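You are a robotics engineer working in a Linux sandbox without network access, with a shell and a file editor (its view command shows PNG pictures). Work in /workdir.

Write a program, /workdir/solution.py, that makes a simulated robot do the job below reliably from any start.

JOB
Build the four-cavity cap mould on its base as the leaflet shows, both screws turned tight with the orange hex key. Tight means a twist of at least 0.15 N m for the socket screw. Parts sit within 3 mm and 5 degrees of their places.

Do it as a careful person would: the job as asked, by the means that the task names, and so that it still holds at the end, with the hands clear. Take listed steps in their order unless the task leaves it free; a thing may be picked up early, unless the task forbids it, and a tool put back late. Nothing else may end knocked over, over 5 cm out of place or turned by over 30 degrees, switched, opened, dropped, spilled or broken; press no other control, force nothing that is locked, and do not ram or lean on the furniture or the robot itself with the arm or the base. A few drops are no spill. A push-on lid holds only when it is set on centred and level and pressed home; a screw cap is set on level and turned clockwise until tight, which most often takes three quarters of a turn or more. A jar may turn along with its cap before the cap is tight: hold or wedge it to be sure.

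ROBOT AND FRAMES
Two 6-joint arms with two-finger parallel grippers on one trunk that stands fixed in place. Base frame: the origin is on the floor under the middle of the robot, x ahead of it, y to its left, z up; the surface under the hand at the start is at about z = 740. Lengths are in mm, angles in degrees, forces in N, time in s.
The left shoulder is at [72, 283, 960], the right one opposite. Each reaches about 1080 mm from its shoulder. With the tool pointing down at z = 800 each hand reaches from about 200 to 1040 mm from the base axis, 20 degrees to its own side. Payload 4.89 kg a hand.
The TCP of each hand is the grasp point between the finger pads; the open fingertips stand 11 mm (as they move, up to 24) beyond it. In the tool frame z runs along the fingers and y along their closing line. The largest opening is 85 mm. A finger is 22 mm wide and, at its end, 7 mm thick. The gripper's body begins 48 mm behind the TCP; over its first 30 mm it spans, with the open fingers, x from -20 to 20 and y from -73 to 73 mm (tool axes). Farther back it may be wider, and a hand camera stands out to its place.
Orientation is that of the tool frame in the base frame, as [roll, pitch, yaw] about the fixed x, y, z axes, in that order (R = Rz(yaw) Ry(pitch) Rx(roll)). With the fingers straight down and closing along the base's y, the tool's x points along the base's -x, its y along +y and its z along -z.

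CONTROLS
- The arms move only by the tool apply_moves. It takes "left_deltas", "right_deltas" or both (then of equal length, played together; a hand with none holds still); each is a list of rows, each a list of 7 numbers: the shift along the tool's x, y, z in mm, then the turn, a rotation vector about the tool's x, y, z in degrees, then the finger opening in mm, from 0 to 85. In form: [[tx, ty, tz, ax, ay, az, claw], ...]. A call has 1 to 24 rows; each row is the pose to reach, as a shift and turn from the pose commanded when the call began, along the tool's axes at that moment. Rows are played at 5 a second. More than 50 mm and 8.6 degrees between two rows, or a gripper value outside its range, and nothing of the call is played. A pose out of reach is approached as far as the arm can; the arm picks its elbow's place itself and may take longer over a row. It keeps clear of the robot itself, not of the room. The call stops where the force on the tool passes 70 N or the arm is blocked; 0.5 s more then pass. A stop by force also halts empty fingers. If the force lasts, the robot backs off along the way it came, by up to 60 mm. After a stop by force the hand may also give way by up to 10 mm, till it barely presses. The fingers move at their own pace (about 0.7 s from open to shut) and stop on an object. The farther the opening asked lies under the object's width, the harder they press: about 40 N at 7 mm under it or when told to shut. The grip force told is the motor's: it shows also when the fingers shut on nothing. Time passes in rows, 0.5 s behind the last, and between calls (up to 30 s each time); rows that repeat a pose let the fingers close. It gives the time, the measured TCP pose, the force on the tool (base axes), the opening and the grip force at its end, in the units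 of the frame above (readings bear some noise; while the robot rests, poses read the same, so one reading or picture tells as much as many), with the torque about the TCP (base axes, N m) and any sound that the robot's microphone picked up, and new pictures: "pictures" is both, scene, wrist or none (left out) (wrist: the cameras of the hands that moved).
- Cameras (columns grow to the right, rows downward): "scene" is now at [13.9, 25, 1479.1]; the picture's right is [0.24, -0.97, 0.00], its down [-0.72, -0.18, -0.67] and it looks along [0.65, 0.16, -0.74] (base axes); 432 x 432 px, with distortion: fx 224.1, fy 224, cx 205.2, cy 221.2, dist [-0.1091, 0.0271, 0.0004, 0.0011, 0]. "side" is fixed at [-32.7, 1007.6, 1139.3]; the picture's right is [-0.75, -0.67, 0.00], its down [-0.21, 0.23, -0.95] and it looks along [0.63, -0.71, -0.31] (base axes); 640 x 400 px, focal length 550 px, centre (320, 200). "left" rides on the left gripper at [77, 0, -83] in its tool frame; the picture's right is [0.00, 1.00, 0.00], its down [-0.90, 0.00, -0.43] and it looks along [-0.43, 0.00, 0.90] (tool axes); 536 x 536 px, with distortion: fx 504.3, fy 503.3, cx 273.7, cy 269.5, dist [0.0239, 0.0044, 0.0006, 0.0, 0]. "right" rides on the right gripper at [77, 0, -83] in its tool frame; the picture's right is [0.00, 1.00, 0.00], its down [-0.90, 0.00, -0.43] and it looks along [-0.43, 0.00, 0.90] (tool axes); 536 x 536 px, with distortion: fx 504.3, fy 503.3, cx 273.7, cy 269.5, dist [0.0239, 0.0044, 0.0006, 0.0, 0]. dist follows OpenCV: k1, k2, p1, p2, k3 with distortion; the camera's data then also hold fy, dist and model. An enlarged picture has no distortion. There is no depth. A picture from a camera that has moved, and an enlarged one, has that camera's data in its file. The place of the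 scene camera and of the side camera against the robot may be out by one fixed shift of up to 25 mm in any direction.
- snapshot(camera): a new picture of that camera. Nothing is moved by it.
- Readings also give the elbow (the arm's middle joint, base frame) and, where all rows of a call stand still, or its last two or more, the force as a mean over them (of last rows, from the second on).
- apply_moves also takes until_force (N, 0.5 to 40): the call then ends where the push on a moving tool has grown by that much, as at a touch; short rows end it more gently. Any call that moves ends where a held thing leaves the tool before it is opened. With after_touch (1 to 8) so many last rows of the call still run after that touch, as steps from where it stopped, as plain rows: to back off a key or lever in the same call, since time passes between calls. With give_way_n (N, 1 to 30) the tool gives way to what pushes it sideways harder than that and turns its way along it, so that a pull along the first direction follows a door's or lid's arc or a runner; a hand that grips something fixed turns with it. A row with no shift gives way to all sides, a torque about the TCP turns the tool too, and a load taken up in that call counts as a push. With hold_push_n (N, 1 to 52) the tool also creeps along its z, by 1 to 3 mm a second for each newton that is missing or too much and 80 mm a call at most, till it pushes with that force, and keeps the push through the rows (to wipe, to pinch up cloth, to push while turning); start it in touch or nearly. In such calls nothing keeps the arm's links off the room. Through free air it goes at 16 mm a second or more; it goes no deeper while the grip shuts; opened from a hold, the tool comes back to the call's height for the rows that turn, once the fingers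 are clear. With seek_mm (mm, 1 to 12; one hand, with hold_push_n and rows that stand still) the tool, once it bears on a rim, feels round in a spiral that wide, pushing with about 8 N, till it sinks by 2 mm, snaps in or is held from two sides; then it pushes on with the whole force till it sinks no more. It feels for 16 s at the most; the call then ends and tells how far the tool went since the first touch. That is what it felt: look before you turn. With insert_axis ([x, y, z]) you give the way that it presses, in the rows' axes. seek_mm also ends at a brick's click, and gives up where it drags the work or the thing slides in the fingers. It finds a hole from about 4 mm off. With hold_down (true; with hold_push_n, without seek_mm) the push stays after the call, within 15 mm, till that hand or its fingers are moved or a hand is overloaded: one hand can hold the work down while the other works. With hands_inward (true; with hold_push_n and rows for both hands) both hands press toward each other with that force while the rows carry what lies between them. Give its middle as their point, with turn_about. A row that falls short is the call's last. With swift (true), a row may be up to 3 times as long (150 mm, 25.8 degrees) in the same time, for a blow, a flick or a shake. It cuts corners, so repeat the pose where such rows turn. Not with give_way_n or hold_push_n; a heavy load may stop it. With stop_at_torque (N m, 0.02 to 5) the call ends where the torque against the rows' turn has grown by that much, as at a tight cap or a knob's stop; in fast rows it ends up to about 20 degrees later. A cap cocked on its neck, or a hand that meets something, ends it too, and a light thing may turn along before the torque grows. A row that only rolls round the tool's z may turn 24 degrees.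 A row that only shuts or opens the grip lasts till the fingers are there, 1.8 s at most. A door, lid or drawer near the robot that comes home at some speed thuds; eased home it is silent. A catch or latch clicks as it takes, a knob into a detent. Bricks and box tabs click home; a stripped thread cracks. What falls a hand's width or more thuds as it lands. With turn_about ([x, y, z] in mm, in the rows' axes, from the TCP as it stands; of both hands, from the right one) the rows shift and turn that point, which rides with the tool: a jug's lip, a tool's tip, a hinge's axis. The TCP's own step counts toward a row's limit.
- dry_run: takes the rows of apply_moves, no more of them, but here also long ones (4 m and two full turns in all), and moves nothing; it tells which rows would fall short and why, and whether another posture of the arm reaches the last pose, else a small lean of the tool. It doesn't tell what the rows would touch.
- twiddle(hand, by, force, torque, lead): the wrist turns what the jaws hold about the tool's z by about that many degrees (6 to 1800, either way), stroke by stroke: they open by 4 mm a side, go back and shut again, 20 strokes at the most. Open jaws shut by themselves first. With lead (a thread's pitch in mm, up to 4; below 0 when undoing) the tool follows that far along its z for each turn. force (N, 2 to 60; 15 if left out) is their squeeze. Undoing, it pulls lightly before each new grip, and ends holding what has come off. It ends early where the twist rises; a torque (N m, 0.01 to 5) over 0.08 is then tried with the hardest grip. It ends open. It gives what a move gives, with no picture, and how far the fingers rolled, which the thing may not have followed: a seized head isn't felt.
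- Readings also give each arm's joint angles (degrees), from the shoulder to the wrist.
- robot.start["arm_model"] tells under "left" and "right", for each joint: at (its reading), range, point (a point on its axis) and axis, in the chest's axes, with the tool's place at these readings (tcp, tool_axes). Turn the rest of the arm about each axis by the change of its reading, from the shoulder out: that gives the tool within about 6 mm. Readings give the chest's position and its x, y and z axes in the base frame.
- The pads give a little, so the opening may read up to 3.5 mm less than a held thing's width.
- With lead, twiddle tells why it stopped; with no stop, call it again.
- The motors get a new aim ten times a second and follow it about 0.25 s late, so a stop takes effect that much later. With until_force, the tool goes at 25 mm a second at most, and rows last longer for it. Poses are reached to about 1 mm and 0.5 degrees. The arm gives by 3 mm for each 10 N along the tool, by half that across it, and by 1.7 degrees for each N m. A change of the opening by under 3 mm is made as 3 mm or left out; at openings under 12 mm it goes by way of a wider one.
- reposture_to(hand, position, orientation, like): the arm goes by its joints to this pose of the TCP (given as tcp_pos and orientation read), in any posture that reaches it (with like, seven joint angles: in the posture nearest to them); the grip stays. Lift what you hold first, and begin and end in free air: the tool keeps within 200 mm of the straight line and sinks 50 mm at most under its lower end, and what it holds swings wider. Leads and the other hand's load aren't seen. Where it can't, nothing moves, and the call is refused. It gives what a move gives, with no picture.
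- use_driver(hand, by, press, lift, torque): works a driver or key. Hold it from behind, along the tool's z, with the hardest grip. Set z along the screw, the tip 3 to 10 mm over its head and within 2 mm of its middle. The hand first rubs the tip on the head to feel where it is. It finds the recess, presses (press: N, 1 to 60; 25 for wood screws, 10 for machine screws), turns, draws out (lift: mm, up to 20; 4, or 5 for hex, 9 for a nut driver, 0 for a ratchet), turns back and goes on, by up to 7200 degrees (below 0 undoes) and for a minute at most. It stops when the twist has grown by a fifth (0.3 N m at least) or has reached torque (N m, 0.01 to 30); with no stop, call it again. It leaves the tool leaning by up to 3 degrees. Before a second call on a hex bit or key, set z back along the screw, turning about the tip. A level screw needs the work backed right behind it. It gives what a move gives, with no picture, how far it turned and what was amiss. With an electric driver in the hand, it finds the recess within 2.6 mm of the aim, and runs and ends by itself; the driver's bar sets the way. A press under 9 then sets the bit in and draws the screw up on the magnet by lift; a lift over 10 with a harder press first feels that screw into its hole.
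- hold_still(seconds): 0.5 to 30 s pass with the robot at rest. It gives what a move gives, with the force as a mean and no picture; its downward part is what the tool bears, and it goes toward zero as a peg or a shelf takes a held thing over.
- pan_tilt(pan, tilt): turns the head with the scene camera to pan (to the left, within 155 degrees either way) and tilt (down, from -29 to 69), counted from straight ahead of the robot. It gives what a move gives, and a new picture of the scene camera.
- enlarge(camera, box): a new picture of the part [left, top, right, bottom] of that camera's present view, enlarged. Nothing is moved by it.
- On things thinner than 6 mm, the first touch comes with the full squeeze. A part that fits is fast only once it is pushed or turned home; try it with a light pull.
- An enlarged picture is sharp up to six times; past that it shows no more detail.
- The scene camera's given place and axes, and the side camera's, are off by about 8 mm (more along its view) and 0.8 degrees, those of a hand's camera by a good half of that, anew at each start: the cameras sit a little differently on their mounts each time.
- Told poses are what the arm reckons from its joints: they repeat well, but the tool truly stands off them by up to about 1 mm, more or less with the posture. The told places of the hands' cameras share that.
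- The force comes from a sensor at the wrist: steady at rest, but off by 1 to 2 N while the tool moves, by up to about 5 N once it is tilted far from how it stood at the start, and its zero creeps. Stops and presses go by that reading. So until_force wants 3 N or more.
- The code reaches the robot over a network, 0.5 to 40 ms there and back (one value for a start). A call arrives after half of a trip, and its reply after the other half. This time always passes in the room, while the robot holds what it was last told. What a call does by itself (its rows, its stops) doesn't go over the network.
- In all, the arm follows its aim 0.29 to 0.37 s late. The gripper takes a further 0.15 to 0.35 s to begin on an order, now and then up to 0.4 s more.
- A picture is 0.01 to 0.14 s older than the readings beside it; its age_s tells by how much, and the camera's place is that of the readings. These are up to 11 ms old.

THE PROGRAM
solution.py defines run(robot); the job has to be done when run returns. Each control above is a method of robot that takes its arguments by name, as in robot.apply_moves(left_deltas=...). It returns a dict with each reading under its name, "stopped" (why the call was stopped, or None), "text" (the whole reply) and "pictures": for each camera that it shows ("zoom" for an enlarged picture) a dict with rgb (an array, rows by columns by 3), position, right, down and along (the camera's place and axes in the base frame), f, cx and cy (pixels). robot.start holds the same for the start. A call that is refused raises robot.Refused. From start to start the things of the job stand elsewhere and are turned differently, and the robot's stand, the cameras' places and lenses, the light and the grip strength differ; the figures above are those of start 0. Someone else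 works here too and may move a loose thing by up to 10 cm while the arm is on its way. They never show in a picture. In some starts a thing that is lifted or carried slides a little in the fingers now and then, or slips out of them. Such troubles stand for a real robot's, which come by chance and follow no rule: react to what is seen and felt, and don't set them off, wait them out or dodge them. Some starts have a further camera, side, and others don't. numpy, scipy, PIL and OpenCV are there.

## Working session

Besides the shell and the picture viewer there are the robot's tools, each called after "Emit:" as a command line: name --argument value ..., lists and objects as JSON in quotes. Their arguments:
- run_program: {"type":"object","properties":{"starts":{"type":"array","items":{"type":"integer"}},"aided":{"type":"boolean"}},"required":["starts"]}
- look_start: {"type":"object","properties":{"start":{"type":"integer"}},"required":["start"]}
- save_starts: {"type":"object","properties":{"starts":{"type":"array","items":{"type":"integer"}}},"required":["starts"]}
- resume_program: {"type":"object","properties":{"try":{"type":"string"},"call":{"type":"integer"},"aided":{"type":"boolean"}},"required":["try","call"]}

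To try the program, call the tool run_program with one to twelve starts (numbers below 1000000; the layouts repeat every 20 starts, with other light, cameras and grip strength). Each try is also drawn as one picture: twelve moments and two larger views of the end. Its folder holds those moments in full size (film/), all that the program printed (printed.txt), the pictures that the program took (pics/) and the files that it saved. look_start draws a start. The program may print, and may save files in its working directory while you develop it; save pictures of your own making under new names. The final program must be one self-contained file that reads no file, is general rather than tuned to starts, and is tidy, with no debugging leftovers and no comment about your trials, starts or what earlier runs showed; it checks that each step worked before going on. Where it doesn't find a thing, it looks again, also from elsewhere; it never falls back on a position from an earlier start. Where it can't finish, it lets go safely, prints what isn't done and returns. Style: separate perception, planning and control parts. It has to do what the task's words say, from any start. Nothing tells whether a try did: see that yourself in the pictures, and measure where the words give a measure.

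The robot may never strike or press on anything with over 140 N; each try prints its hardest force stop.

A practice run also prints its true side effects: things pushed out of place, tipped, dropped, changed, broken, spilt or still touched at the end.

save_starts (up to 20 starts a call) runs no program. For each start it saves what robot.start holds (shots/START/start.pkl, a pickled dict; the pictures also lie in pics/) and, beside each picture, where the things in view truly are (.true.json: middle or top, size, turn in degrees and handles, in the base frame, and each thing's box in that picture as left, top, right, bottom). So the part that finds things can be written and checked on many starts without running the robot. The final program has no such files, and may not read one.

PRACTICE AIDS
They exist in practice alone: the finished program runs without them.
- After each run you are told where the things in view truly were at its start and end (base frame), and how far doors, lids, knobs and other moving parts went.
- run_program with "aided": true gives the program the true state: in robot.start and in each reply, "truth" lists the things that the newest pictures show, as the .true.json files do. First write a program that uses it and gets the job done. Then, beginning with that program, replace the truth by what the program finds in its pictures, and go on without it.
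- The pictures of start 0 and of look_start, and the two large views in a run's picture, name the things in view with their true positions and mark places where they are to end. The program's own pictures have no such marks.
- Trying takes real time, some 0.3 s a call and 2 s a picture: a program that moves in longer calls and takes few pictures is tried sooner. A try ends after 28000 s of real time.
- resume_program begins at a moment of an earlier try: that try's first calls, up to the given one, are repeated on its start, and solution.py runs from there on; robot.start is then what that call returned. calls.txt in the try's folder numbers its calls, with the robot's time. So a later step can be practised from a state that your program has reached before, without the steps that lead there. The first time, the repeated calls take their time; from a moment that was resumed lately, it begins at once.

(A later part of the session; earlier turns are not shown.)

```bash
cd /workdir && ls && wc -l src/*.py && cat src/10_geometry.py src/20_kit.py src/25_hand.py
```

```text
__pycache__
build.py
cfg.json
dbg.py
dev.py
ed.py
lib0.py
mont.py
pics
runs
shots
sol.py
solution.py
src
start0
tmp
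vis0.py
  101 src/10_geometry.py
  198 src/20_kit.py
   22 src/25_hand.py
  432 src/30_perception.py
  261 src/40_planning.py
   85 src/50_control.py
  366 src/60_skills.py
   42 src/70_job.py
 1507 total
"""Builds the four-cavity cap mould on its base, in the order of the leaflet.

Parts of this file: geometry, the kit, perception, planning, control, skills, the job.
Lengths are in mm and angles in degrees; a pose is a 4 x 4 matrix in the base frame.
"""
from contextlib import suppress
from dataclasses import dataclass
from functools import cached_property, lru_cache, partial
from itertools import permutations, product

import cv2
import numpy as np
from scipy.optimize import least_squares
from scipy.spatial.transform import Rotation

# ======================================================================================
# Geometry
# ======================================================================================

UP = np.array([0.0, 0.0, 1.0])


def shift(x=0.0, y=0.0, z=0.0):
    pose = np.eye(4)
    pose[:3, 3] = x, y, z
    return pose


def turn(x=0.0, y=0.0, z=0.0):
    """The pose turned by a rotation vector."""
    pose = np.eye(4)
    pose[:3, :3] = cv2.Rodrigues(np.radians([x, y, z]))[0]
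    return pose


def motion(step):
    """The pose for six numbers: a shift and a rotation vector."""
    return shift(*step[:3]) @ turn(*step[3:])


def turn_of(pose):
    return Rotation.from_matrix(pose[:3, :3]).as_rotvec(degrees=True)


def step_of(pose):
    return np.r_[pose[:3, 3], turn_of(pose)]


def inverse(pose):
    return np.linalg.inv(pose)


def apply(pose, points):
    return np.asarray(points, float) @ pose[:3, :3].T + pose[:3, 3]


def length(vectors):
    return np.linalg.norm(vectors, axis=-1)


def unit(vectors):
    return vectors / np.maximum(length(vectors), 1e-9)[..., None]


def wrap(angle):
    return (angle + 180.0) % 360.0 - 180.0


def bearing(vector):
    return np.degrees(np.arctan2(vector[1], vector[0]))


def angle_between(a, b):
    return np.degrees(np.arctan2(length(np.cross(a, b)), a @ b))


def swing(a, b):
    """The shortest rotation vector that takes direction a to direction b."""
    return unit(np.cross(a, b)) * angle_between(a, b)


def level(position, yaw=0.0):
    return shift(*position) @ turn(z=yaw)


def tool_down(position, heading, tilt=0.0):
    """Fingers down, camera looking toward heading; a tilt of 25 makes it look straight down."""
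    return level(position, heading) @ turn(y=180.0 + tilt)


def lean_and_heading(tool):
    """Splits a tool's orientation into its lean (a rotation vector) and its heading."""
    lean = swing(-UP, tool[:3, 2])
    return lean, bearing(-(turn(*-lean) @ tool)[:3, 0])


def apart(a, b):
    """The level distance between two poses."""
    return length(a[:2, 3] - b[:2, 3])


# ======================================================================================
# The kit: what its parts look like and where each belongs
# ======================================================================================

WOOD, STEEL, BRASS, BLUE, RED, BLACK = range(6)


def circle(radius, height, x=0.0):
    """An edge, like all edges an array of points, each with its direction: n x 2 x 3."""
    angles = np.linspace(0, 2 * np.pi, int(14 + 2 * radius), endpoint=False)
    spokes = np.c_[np.cos(angles), np.sin(angles), 0 * angles]
    return np.stack([[x, 0, height] + radius * spokes, np.cross(UP, spokes)], axis=1)


def line(start, end):
    start, end = np.array(start, float), np.array(end, float)
    count = int(2 + length(end - start) / 4)
    points = start + np.outer((np.arange(count) + 0.5) / count, end - start)
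    return np.stack([points, np.tile(unit(end - start), (count, 1))], axis=1)


def flanks(start, end, radius, eye):
    """The two outlines of a rod, as the eye sees them."""
    axis = line(start, end)
    point, direction = axis[0]
    toward = eye - point - (eye - point) @ direction * direction
    near = min(1.0, radius / max(length(toward), 1e-9))
    aside = np.sqrt(1 - near**2) * np.cross(direction, unit(toward))
    return [axis + [radius * (near * unit(toward) + side * aside), np.zeros(3)] for side in (-1, 1)]


class Turned:
    """A round solid, given by the corners (radius, height) of its profile from the foot up."""

    def __init__(self, *profile):
        self.profile = np.array(profile, float)
        radius = self.profile[:, 0].max()
        self.bounds = np.array([[-radius, -radius, profile[0][1]], [radius, radius, profile[-1][1]]])

    def distance(self, points):
        radii, heights = self.profile.T
        flat = np.stack([length(points[..., :2]), points[..., 2]], axis=-1)
        corners = np.vstack([[0, heights[0]], self.profile, [0, heights[-1]]])
        sides, offsets = np.diff(corners, axis=0), flat[..., None, :] - corners[:-1]
        along = np.clip((offsets * sides).sum(-1) / (sides**2).sum(-1), 0, 1)
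        gap = length(offsets - along[..., None] * sides).min(-1)
        inside = flat[..., 0] < np.interp(flat[..., 1], heights, radii, left=-1, right=-1)
        return np.where(inside, -gap, gap)

    def edges(self, eye):
        edges = [circle(radius, height) for radius, height in self.profile]
        for (radius, low), (next_radius, high) in zip(self.profile, self.profile[1:]):
            if radius == next_radius:
                edges += flanks([0, 0, low], [0, 0, high], radius, eye)
        return edges


class Block:
    """A box about the origin of its frame, its edges sharp or rounded."""

    def __init__(self, size, frame=None, rounding=0.0):
        self.frame = shift(z=size[2] / 2) if frame is None else frame
        self.half, self.rounding = np.array(size) / 2 - rounding, rounding
        corners = apply(self.frame, np.array(list(product((-0.5, 0.5), repeat=3))) * size)
        self.bounds = np.array([corners.min(0), corners.max(0)])

    def distance(self, points):
        beyond = np.abs(apply(inverse(self.frame), points)) - self.half
        return length(np.maximum(beyond, 0)) + np.minimum(beyond.max(-1), 0) - self.rounding

    def edges(self, eye):
        edges = []
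        for axis, a, b in product(range(3), (-1, 1), (-1, 1)):
            ends = apply(self.frame, np.roll([[-1, a, b], [1, a, b]], axis, axis=1) * self.half)
            edges += flanks(*ends, self.rounding, eye) if self.rounding else [line(*ends)]
        return edges


@dataclass(eq=False)
class Shape:
    """A kind of thing. Its origin is the middle of its foot and its length lies along x."""

    name: str
    colour: int
    solids: tuple
    holes: tuple = ()  # (x, radius) of each opening in the top face
    grip_width: float = 0.0
    grip_level: float = 0.0  # of the fingertips, above the foot

    def __post_init__(self):
        corners = np.vstack([solid.bounds for solid in self.solids])
        self.bounds = np.array([corners.min(0), corners.max(0)])
        self.radius, self.height = self.bounds[1, 1], self.bounds[1, 2]
        self.round = all(isinstance(solid, Turned) for solid in self.solids)

    def distance(self, points):
        return np.min([solid.distance(points) for solid in self.solids], axis=0)

    def edges(self, eye):
        rims = [circle(radius, self.height, x) for x, radius in self.holes]
        return np.vstack(rims + [edge for solid in self.solids for edge in solid.edges(eye)])

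    def beyond_outline(self, flat):
        """How far points (x, y) lie outside the shape, seen from above."""
        if self.round:
            return length(flat) - self.radius
        return (np.abs(flat) - self.bounds[1, :2]).max(-1)

    def on_top_face(self, flat):
        inside = self.beyond_outline(flat) < -1.0
        for x, radius in self.holes:
            inside &= length(flat - [x, 0]) > radius
        return inside


@dataclass(eq=False)
class Thing:
    shape: Shape
    pose: np.ndarray

    @property
    def top(self):
        return apply(self.pose, [0, 0, self.shape.height])

    @property
    def middle(self):
        return apply(self.pose, self.shape.bounds.mean(0))

    def distance(self, points, horizon):
        """The distance of points from the thing, worked out no farther than the horizon."""
        local = apply(inverse(self.pose), points)
        low, high = self.shape.bounds
        near = ((local > low - horizon) & (local < high + horizon)).all(-1)
        gaps = np.full(near.shape, float(horizon))
        if near.any():
            gaps[near] = np.minimum(horizon, self.shape.distance(local[near]))
        return gaps


def pairs(*holes):
    return tuple((side * x, radius) for x, radius in holes for side in (-1, 1))


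def plate(name, colour, height, holes, grip_level=2.0):
    return Shape(name, colour, (Block((268, 56, height)),), holes, 56.0, grip_level)


def turned(name, colour, profile, bore, grip_width, grip_level):
    return Shape(name, colour, (Turned(*profile),), ((0, bore),) if bore else (), grip_width, grip_level)


BASE = Shape("mould base", STEEL, (Block((300, 110, 25)),),
             pairs((21, 15.3), (63, 15.3), (92, 4.15), (117, 6.35)))
RETAINER = plate("core retainer plate", BLACK, 12, pairs((21, 12.85), (63, 12.85), (92, 4.15), (117, 6.35)))
STRIPPER = plate("stripper plate", BLUE, 12, pairs((21, 16.75), (63, 16.75), (92, 7.5), (117, 6.15)))
CAVITY = plate("cavity plate", STEEL, 26, pairs((117, 9.75)) + ((0, 5.3),), grip_level=4.0)
CORE = turned("core", STEEL, [(15, 0.2), (15, 6), (12.2, 6), (12.2, 37), (11.75, 46.4), (10.2, 48)], 0, 24.6, 24)
SCREW = turned("socket screw", BLACK, [(4, 0.8), (4, 16), (6.5, 16), (6.5, 24)], 3.2, 13.0, 14.5)
PILLAR = turned("guide pillar", STEEL, [(6, 0), (6, 75.8), (4.8, 77)], 0, 12.0, 56)
RING = turned("stripper ring", BRASS, [(16.4, 0.5), (16.4, 11), (15.45, 12)], 12.75, 32.6, 5.5)
BUSH = turned("guide bush", BRASS, [(9.3, 0.3), (9.3, 22), (12.4, 22), (12.4, 31.2), (11.6, 32)], 6.35, 24.5, 23.5)
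SPRUE = turned("sprue bush", STEEL, [(5, 0), (5, 12), (12, 12), (12, 24.8), (10.8, 26)], 2.0, 24.0, 14.5)
LOCATOR = turned("locating ring", RED, [(24.8, 0.6), (24.8, 11), (23.85, 12)], 12.3, 49.6, 2.0)
KEY = Shape("hex key", BRASS, (Turned((3.2, 0), (3.2, 100)), Block((72, 18, 20), shift(z=110), rounding=5)),
            grip_width=18.0, grip_level=92.5)
HOLDER = Shape("holder", STEEL, (Block((230, 50, 34)),), ((-95, 6.8), (-55, 6.8), (-18, 4.7), (18, 4.7), (97, 4.16)))
LEAFLET = Shape("leaflet", STEEL, (Block((419, 300, 2), turn(x=57.7) @ shift(y=150, z=-1)),))
PRINTED_RINGS = np.array([[-160, 27, 43], [-36, 37, 59], [128, 24, 38]])  # red, in the leaflet's lowest row
PARKED_ARM = Shape("upper arm of the resting side", STEEL, (Turned((90, -70), (90, 500)),))

# What stands in the holder, and where in the holder's frame.
IN_HOLDER = ((PILLAR, level((-95, 0, 5))), (PILLAR, level((-55, 0, 5))),
             (SPRUE, level((56, 0, 22))), (KEY, level((97, 0, 5), 90)))
LOOSE = {CORE: 4, RING: 4, BUSH: 2, SCREW: 2, LOCATOR: 1}


@dataclass(frozen=True)
class Seat:
    """The place of one part in the mould."""

    shape: Shape
    x: float  # along the base, from its middle
    level: float  # of the part's foot, above the table
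    lead: float  # how far above that level the part first meets the mould


CAVITY_XS, SCREW_XS, PILLAR_XS = (-63, -21, 21, 63), (-92, 92), (-117, 117)
BEFORE_TIGHTENING = ([Seat(CORE, x, 19, 6) for x in CAVITY_XS] + [Seat(RETAINER, 0, 25, 42)]
                     + [Seat(SCREW, x, 25, 12) for x in SCREW_XS])
AFTER_TIGHTENING = ([Seat(PILLAR, x, 5, 32) for x in PILLAR_XS] + [Seat(STRIPPER, 0, 37, 45)]
                    + [Seat(RING, x, 45, 22) for x in CAVITY_XS] + [Seat(CAVITY, 0, 49, 33)]
                    + [Seat(BUSH, x, 53, 29) for x in PILLAR_XS]
                    + [Seat(SPRUE, 0, 63, 12), Seat(LOCATOR, 0, 75, 14)])
SCREW_TRAVEL = 4.0  # from resting on the thread to tight
SOCKET_DEPTH = 4.4
TIGHT_TORQUE = 0.15  # N m


# ======================================================================================
# The hand
# ======================================================================================

WIDE_OPEN = 85.0
CAMERA = shift(77, 0, -83) @ turn(y=-25.63) @ turn(z=90)  # as designed, in the tool frame


def fingertips(opening):
    """How far the fingertips stand beyond the TCP."""
    return np.interp(opening, [25, 40, 56, 70, 85], [24.5, 22.6, 20, 17, 11])


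def finger_sections(opening, side):
    """Cross-sections of one finger from its tip back, each as its corners in the tool frame."""
    tip, inner = fingertips(opening), opening / 2
    sections = [(tip, 11, inner + 7.5), (tip - 15, 11, inner + 12), (tip - 30, 11, inner + 18),
                (tip - 48, 18, inner + 33), (-50, 20, 72), (-78, 20, 72)]
    return np.array([[[x, side * y, z] for x in (-half, 0, half) for y in (inner, outer)]
                     for z, half, outer in sections])
```

```bash
cd /workdir && cat src/30_perception.py
```

```text
# ======================================================================================
# Perception
# ======================================================================================

# log(red / green) and log(blue / green) of each colour, less those of the table's wood.
TINTS = np.array([[0, 0], [-0.25, 0.41], [0.25, -0.55], [-1.05, 1.1], [1.5, 0.3]], np.float32)
FAINT_EDGE = 0.07  # the contrast at which an edge counts half


def sample(image, pixels, interpolation=cv2.INTER_LINEAR):
    grid = np.clip(pixels, -1, 4096).astype(np.float32).reshape(len(pixels), -1, 2)
    values = cv2.remap(image, grid, None, interpolation, borderMode=cv2.BORDER_REPLICATE)
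    return values.reshape(pixels.shape[:-1] + image.shape[2:])


def tones(rgb, blur, floor):
    """Brightness, redness and blueness of each pixel, on a log scale."""
    red, green, blue = cv2.split(np.log(cv2.GaussianBlur(rgb.astype(np.float32), (0, 0), blur) + floor))
    return cv2.merge([green, red - green, blue - green])


def told_pose(picture):
    pose = shift(*picture["position"])
    left, _, right = np.linalg.svd(np.c_[picture["right"], picture["down"], picture["along"]])
    pose[:3, :3] = left @ right
    return pose


class Camera:
    """A hand's camera: how it sits on its mount, and the tint in which it shows the table."""

    def __init__(self):
        self.mount, self.calibrated, self.wood = np.eye(4), False, None

    def learn_wood(self, views):
        tints = np.vstack([tones(view.rgb, 1.0, 6)[::4, ::4, 1:].reshape(-1, 2) for view in views])
        warmth = tints[:, 0] - tints[:, 1]
        self.wood = np.median(tints[(warmth > 0.35) & (warmth < 1.0)], axis=0)


class View:
    """One picture of a hand's camera."""

    def __init__(self, picture, camera, opening):
        self.rgb, self.camera, self.opening = np.asarray(picture["rgb"], np.uint8), camera, opening
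        self.told = told_pose(picture)
        self.tool = self.told @ inverse(CAMERA)
        self.focal = np.array([picture["f"], picture.get("fy", picture["f"])])
        self.centre = np.array([picture["cx"], picture["cy"]]) - 0.5
        self.distortion = picture.get("dist", np.zeros(5))
        self.size = np.array(self.rgb.shape[1::-1])

    @property
    def pose(self):
        return self.told @ self.camera.mount

    @property
    def eye(self):
        return self.pose[:3, 3]

    def project(self, points):
        local = apply(inverse(self.pose), points)
        x, y = np.moveaxis(local[..., :2] / np.maximum(local[..., 2:], 1.0), -1, 0)
        k1, k2, p1, p2, k3 = self.distortion
        square = np.minimum(x * x + y * y, 1.0)
        gain = 1 + square * (k1 + square * (k2 + square * k3)) + 2 * (p1 * y + p2 * x)
        return np.stack([x * gain + p2 * square, y * gain + p1 * square], -1) * self.focal + self.centre

    def pixel_size(self, point):
        return max(apply(inverse(self.pose), point)[2], 50.0) / self.focal[0]

    def frames(self, points):
        pixels = self.project(points)
        return ((pixels > 3) & (pixels < self.size - 4)).all(-1)

    def shows(self, points):
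        """Which points lie in the picture and not behind the fingers."""
        mask = np.zeros(self.rgb.shape[:2], np.uint8)
        margin = 3 if self.camera.calibrated else 40
        for side in (-1, 1):
            sections = self.project(apply(self.tool, finger_sections(self.opening, side)))
            for first, second in zip(sections, sections[1:]):
                hull = cv2.convexHull(np.vstack([first, second]).astype(np.int32))
                cv2.fillConvexPoly(mask, hull, 1)
                cv2.polylines(mask, [hull], True, 1, margin)
        return self.frames(points) & (sample(mask, self.project(points), cv2.INTER_NEAREST) == 0)

    @cached_property
    def colours(self):
        tone = tones(self.rgb, 0.7, 6)
        labels = length(tone[:, :, None, 1:] - self.camera.wood - TINTS).argmin(-1).astype(np.uint8)
        brightness = tone[..., 0]
        usual = np.median(brightness[labels == WOOD] if np.mean(labels == WOOD) > 0.05 else brightness)
        labels[(labels <= STEEL) & (brightness < usual - 0.95)] = BLACK
        return labels

    def colours_at(self, points):
        return sample(self.colours, self.project(points), cv2.INTER_NEAREST)


@lru_cache(maxsize=6)
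def slopes(view, blur):
    """The picture's gradients, scaled so that a step reads as its contrast."""
    tone = tones(view.rgb, blur, 15) * np.float32([0.7, 1.2, 1.0])
    return [cv2.Sobel(tone, -1, dx, 1 - dx, scale=np.hypot(blur, 1.0) * 2.5 / 8) for dx in (1, 0)]


def edge_contrast(view, pixels, normals, blur):
    """The squared contrast across and along an edge that is thought to run through these pixels."""
    by_x, by_y = (sample(image, pixels) for image in slopes(view, blur))
    nx, ny = normals[..., :1].astype(np.float32), normals[..., 1:].astype(np.float32)
    return ((by_x * nx + by_y * ny) ** 2).sum(-1), ((by_x * ny - by_y * nx) ** 2).sum(-1)


def edge_likeness(across, along):
    return across / (across + 6 * along + FAINT_EDGE**2)


def edge_pixels(view, edges):
    pixels = view.project(edges[:, 0])
    directions = unit(view.project(edges[:, 0] + 0.1 * edges[:, 1]) - pixels)
    return pixels, directions[:, ::-1] * [1, -1]


def carried(edges, move):
    return np.stack([apply(move, edges[:, 0]), edges[:, 1] @ move[:3, :3].T], axis=1)


def unhidden(points, eye, things):
    """Which points have none of the things between them and the eye."""
    reaches = np.cumsum(np.minimum(0.6 * 1.25 ** np.arange(36), 5.0))
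    rays = points[:, None] + unit(eye - points)[:, None] * reaches[:, None]
    free = np.ones(len(points), bool)
    for thing in things:
        free[free] = (thing.distance(rays[free], 0.0) > -0.12).all(1)
    return free


def visible_edges(view, things, others=(), held=False):
    edges = np.vstack([carried(thing.shape.edges(apply(inverse(thing.pose), view.eye)), thing.pose)
                       for thing in things])
    edges = edges[view.frames(edges[:, 0]) if held else view.shows(edges[:, 0])]
    return edges[unhidden(edges[:, 0], view.eye, [*things, *others])]


def match_edges(view, edges, band):
    """For each model edge point: the nearest picture edge within a band, its normal, a weight."""
    pixels, normals = edge_pixels(view, edges)
    offsets = np.arange(-np.ceil(2 * band), np.ceil(2 * band) + 1) / 2
    across, along = edge_contrast(view, pixels[:, None] + offsets[:, None] * normals[:, None], normals[:, None], 0.8)
    before, here, after = across[:, :-2], across[:, 1:-1], across[:, 2:]
    merit = edge_likeness(here, along[:, 1:-1]) * ((here >= before) & (here > after))
    best = np.arange(len(edges)), (merit * here**0.1 * np.exp(-((offsets[1:-1] / band) ** 2))).argmax(1)
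    peak = (before[best] - after[best]) / np.minimum(before[best] - 2 * here[best] + after[best], -1e-9)
    found = offsets[1:-1][best[1]] + np.clip(peak, -1, 1) / 4
    return pixels + found[:, None] * normals, normals, merit[best] ** 2


@dataclass
class Fit:
    """A rigid move that lays the model on the picture, and the share of its edges found there."""

    move: np.ndarray
    support: float = 0.0
    count: int = 0


class Locator:
    """Finds things that stay together in a view, within a leeway about the axes of a pivot."""

    def __init__(self, view, things, pivot, leeway, others=(), held=False):
        self.view, self.things, self.others, self.held = view, things, others, held
        self.pivot, self.leeway = pivot, np.array(leeway, float)
        self.pixel = view.pixel_size(pivot[:3, 3])
        self.grain = max(0.8, 1.5 * self.pixel, self.leeway[:3].max() / 9)

    def best(self):
        fits = [(self.refined(step), step) for step in [np.zeros(6), *self.likely_steps()]]
        return max(fits, key=lambda pair: pair[0].support - 0.01 * pair[1].any())[0]

    def move(self, step):
        return self.pivot @ motion(step) @ inverse(self.pivot)

    def edges(self, step):
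        moved = [Thing(thing.shape, self.move(step) @ thing.pose) for thing in self.things]
        return visible_edges(self.view, moved, self.others, self.held)

    def grids(self, points):
        """The shifts and the turns to try: each axis spaced by what it alone changes in the picture."""
        axes = np.flatnonzero(self.leeway > 0.5)
        flows = [(self.view.project(apply(self.move(np.eye(6)[axis]), points)) - self.view.project(points)).ravel()
                 for axis in axes]
        own_flows = np.abs(np.diag(np.linalg.qr(np.transpose(flows), mode="r"))) / np.sqrt(len(points))
        values = [[0.0]] * 6
        for axis, flow in zip(axes, own_flows):
            spacing = min(8.0, self.grain / self.pixel / max(flow, 1e-6))
            count = np.round(self.leeway[axis] / spacing - 0.2)
            values[axis] = np.arange(-count, count + 1) * spacing
        return np.array(list(product(*values[:3]))), np.array(list(product(*values[3:])))

    def likely_steps(self, wanted=4):
        """Tries a grid of shifts and turns against the blurred picture."""
        edges = self.edges(np.zeros(6))
        if len(edges) < 12:
            return []
        shifts, rotations = self.grids(edges[:, 0])
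        blur, ranked = round(max(0.8, 0.45 * self.grain / self.pixel), 1), []
        for rotation in rotations:
            step = np.r_[0, 0, 0, rotation]
            trial = self.edges(step) if length(rotation) > 6 else carried(edges, self.move(step))
            trial = trial[:: 1 + len(trial) // 200]
            if len(trial) >= 12:
                pixels = self.view.project(trial[:, 0] + (shifts @ self.pivot[:3, :3].T)[:, None])
                normals = edge_pixels(self.view, trial)[1]
                scores = edge_likeness(*edge_contrast(self.view, pixels, normals, blur)).mean(1)
                for _ in range(2):
                    top = scores.argmax()
                    ranked.append((scores[top], np.r_[shifts[top], rotation]))
                    scores[length(shifts - shifts[top]) < 2.1 * self.grain] = 0
        return [step for score, step in sorted(ranked, key=lambda pair: -pair[0])[:wanted] if score and step.any()]

    def refined(self, step):
        """Draws the model onto the nearest edges, by robust least squares."""
        edges = self.edges(step)
        if len(edges) < 12:
            return Fit(np.eye(4))
        edges = carried(edges, inverse(self.move(step)))
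        noise = np.hypot(0.3, 0.15 / self.pixel)
        stiffness = np.diag(np.maximum(self.leeway / 2, 1e-4) ** -2)
        for band in np.maximum(np.array([1.5, 1.2, 0.9, 0.7, 0.7]) * self.grain / self.pixel, 2.0):
            targets, normals, weights = match_edges(self.view, carried(edges, self.move(step)), band)

            def misses(trial):
                return ((self.view.project(apply(self.move(trial), edges[:, 0])) - targets) * normals).sum(1)

            miss = misses(step)
            slope = np.array([misses(step + 0.01 * axis) - miss for axis in np.eye(6)]).T / 0.01
            for _ in range(3):
                trust = weights / (1 + (miss / max(1.2, band / 3)) ** 2) * 30 / len(edges) / noise**2
                change = np.linalg.solve(slope.T * trust @ slope + stiffness, -slope.T * trust @ miss - stiffness @ step)
                step, miss = step + change, miss + slope @ change
        pixels, normals = edge_pixels(self.view, carried(edges, self.move(step)))
        blur = round(max(0.8, 0.2 / self.pixel), 1)
        support = edge_likeness(*edge_contrast(self.view, pixels, normals, blur)).mean()
        return Fit(self.move(step), float(support), len(edges))


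def face_share(view, thing):
    """How much of the thing's top face shows its own colour."""
    low, high = thing.shape.bounds
    flat = np.array(list(product(np.linspace(low[0], high[0], 25), np.linspace(low[1], high[1], 25))))
    flat = flat[thing.shape.on_top_face(flat)]
    points = apply(thing.pose, np.c_[flat, np.full(len(flat), high[2])])
    points = points[view.shows(points)]
    return np.mean(view.colours_at(points) == thing.shape.colour) if len(points) else 0.0


class Plan:
    """The views laid together on one level plane, as seen from straight above."""

    def __init__(self, views, height, cell):
        reached = []
        for view, corner in product(views, product((0, 1), repeat=2)):
            ray = view.pose[:3, :3] @ np.r_[(view.size * corner - view.centre) / view.focal, 1]
            reached.append((view.eye + ray * (view.eye[2] - height) / max(-ray[2], 0.4))[:2])
        low, high = np.min(reached, axis=0), np.max(reached, axis=0)
        xs, ys = np.meshgrid(np.arange(low[0], high[0], cell), np.arange(low[1], high[1], cell))
        self.points = np.dstack([xs, ys, np.full(xs.shape, height)])
        self.layers = [np.where(view.shows(self.points), view.colours_at(self.points), 255) for view in views]
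        self.covers = np.sum([layer != 255 for layer in self.layers], axis=0)

    def share(self, colour):
        votes = np.sum([layer == colour for layer in self.layers], axis=0)
        return (votes / np.maximum(self.covers, 1)).astype(np.float32)


def colour_patches(views, shape, table, wanted):
    """Poses at which a patch of the shape's colour has about the outline of its top."""
    cell = 1.5 if shape.round else 4.0
    plan = Plan(views, table + shape.height, cell)
    own, seen = plan.share(shape.colour), (plan.covers > 0).astype(np.float32)
    steps = np.arange(-(half := int((length(shape.bounds[1, :2]) + 20) / cell)), half + 1) * cell
    best, best_yaw = np.zeros_like(own), np.zeros_like(own)

    def mean(image, region):
        return cv2.filter2D(image, -1, np.float32(region / region.sum()), borderType=cv2.BORDER_CONSTANT)

    for yaw in [0] if shape.round else range(0, 180, 3):
        flat = np.dstack(np.meshgrid(steps, steps)) @ turn(z=yaw)[:2, :2]
        face, beyond = shape.on_top_face(flat), shape.beyond_outline(flat)
        around = (beyond > 1.5 * cell) & (beyond < 4.5 * cell)
        score = mean(own, face) / np.maximum(mean(seen, face), 0.7)
        score *= mean(seen - own, around) / np.maximum(mean(seen, around), 0.7)
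        best_yaw[score > best] = yaw
        best = np.maximum(best, score)
    poses = []
    while len(poses) < wanted and best.max() > 0.3:
        top = np.unravel_index(best.argmax(), best.shape)
        poses.append(level([*plan.points[top][:2], table], best_yaw[top]))
        best[length(plan.points - plan.points[top]) < max(14.0, 0.3 * shape.bounds[1, 0])] = 0
    return poses


def moved(things, move):
    return [Thing(thing.shape, move @ thing.pose) for thing in things]


def on_table(view, things, reach, others=()):
    """Fits things that stand on the table together. An uncalibrated camera needs more leeway."""
    slack = 0.0 if view.camera.calibrated else 1.0
    leeway = [reach, reach, 18 * slack, 0.5 * slack, 0.5 * slack, 0 if things[0].shape.round else reach / 4]
    return Locator(view, things, things[0].pose, leeway, others).best()


def wood_share(view, thing):
    """How much of the table just around the thing shows as bare wood."""
    low, high = thing.shape.bounds
    flat = np.array(list(product(*[np.linspace(low[axis] - 14, high[axis] + 14, 12) for axis in (0, 1)])))
    rim = flat[np.maximum(low[:2] - flat, flat - high[:2]).max(1) > 13]
    points = apply(thing.pose, np.c_[rim, np.zeros(len(rim))])
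    points = points[view.shows(points)]
    return np.mean(view.colours_at(points) == WOOD) if len(points) else 0.0


def sighting(views, things, others=()):
    """Checks supposed things, the first of which carries the rest. Gives a merit and the things."""
    counts, merits, found = [], [], []
    for view in views:
        fit = on_table(view, things, 12.0, others)
        if fit.count >= 25:
            first = moved(things, fit.move)[0]
            ray = first.top - view.eye
            foot = first.pose[:3, 3] + ray * (things[0].top - first.top)[2] / ray[2]
            colour = 1.0 if first.shape is LEAFLET else min(1.0, face_share(view, first) / 0.5)
            counts.append(fit.count)
            merits.append(fit.support * colour * min(1.0, wood_share(view, first) / 0.35))
            found.append(level(foot, bearing(first.pose[:2, 0])))
    if not found:
        return 0.0, things
    pose = found[np.argmax(np.multiply(counts, merits))]
    return np.average(merits, weights=counts), moved(things, pose @ inverse(things[0].pose))


def leaflet_poses(views, table):
    """Poses at which red spots lie as the rings printed on the leaflet do."""
    plan = Plan(views, table + PRINTED_RINGS[:, 2].mean(), 2.0)
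    count, labels = cv2.connectedComponents(cv2.dilate(np.uint8(plan.share(RED) > 0), np.ones((3, 3))))
    spots = np.array([plan.points[labels == label].mean(0) for label in range(1, count)])
    rings, poses = PRINTED_RINGS * [1, 1, 0], []
    for first, last in permutations(spots, 2):
        pose = level([*first[:2], table], bearing(last - first) - bearing(rings[2] - rings[0])) @ shift(*-rings[0])
        if all(length((spots - ring)[:, :2]).min() < 22 for ring in apply(pose, rings)):
            poses.append(pose)
    return poses


def large_candidates(views, shape, table):
    if shape is LEAFLET:
        groups = [[Thing(shape, pose)] for pose in leaflet_poses(views, table)]
    elif shape is HOLDER:
        filled = [Thing(HOLDER, np.eye(4))] + [Thing(*entry) for entry in IN_HOLDER]
        groups = [moved(filled, pose @ turn(z=yaw)) for pose in colour_patches(views, shape, table, 4) for yaw in (0, 180)]
    else:
        groups = [[Thing(shape, pose)] for pose in colour_patches(views, shape, table, 4)]
    return [sighting(views, group) for group in groups]


def small_candidates(views, shape, table, others):
    return [sighting([view], [Thing(shape, pose)], others)
            for view in views for pose in colour_patches([view], shape, table, 10)
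            if not any(overlap(Thing(shape, pose), other) for other in others)]


def overlap(a, b):
    """Whether two supposed things claim the same spot of the table."""
    def within(first, second):
        low, high = second.shape.bounds[:, :2]
        spot = apply(inverse(second.pose), first.middle)[:2]
        return ((spot > low) & (spot < high)).all()

    return within(a, b) or within(b, a) or length((a.middle - b.middle)[:2]) < 17


def discover(views, wanted, table, known):
    """Finds up to so many things of each wanted shape on the table, besides the known ones."""
    found = []
    for small in (False, True):
        candidates = []
        for shape in [shape for shape in wanted if shape.round == small]:
            candidates += (small_candidates(views, shape, table, known + found) if small
                           else large_candidates(views, shape, table))
        for merit, group in sorted(candidates, key=lambda entry: -entry[0]):
            shape = group[0].shape
            if (merit > (0.55 if small else 0.4) and sum(thing.shape is shape for thing in found) < wanted[shape]
                    and not any(overlap(group[0], other) for other in known + found)):
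                found += group
    return found


def calibrate(camera, views, things):
    """Finds how the camera sits on its mount, so that all views agree on where the things are.

    Gives the move that brings each thing to its place; all share one rise, that of the table.
    """
    def moves(values):
        return [thing.pose @ level([x, y, values[6]], yaw) @ inverse(thing.pose)
                for thing, (x, y, yaw) in zip(things, values[7:].reshape(-1, 3))]

    def misses(values):
        camera.mount, placed = motion(values[:6]), moves(values)
        return np.concatenate([values / spread] + [
            weights * ((view.project(apply(placed[index], points)) - targets) * normals).sum(1)
            for view, index, points, targets, normals, weights in matches])

    spread = np.r_[[30.0] * 3, [3.0] * 3, 3.0, np.ravel([[60, 60, 0.01 if t.shape.round else 10] for t in things])]
    values = np.zeros(len(spread))
    for reach in (14.0, 2.0):
        matches = []
        placed = [Thing(thing.shape, move @ thing.pose) for thing, move in zip(things, moves(values))]
        for view, (index, thing) in product(views, enumerate(placed)):
            others = [other for other in placed if other is not thing]
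            fit = on_table(view, [thing], reach, others)
            if fit.count >= 40 and fit.support > 0.4:
                edges = visible_edges(view, moved([thing], fit.move), others)
                targets, normals, weights = match_edges(view, edges, 2.5)
                points = apply(things[index].pose @ inverse(fit.move @ thing.pose), edges[:, 0])
                matches.append((view, index, points, targets, normals, np.sqrt(weights * 50 / len(edges))))
        values = least_squares(misses, values, loss="soft_l1", f_scale=0.3, x_scale="jac", max_nfev=15).x
        camera.mount, camera.calibrated = motion(values[:6]), True
    return moves(values)
```

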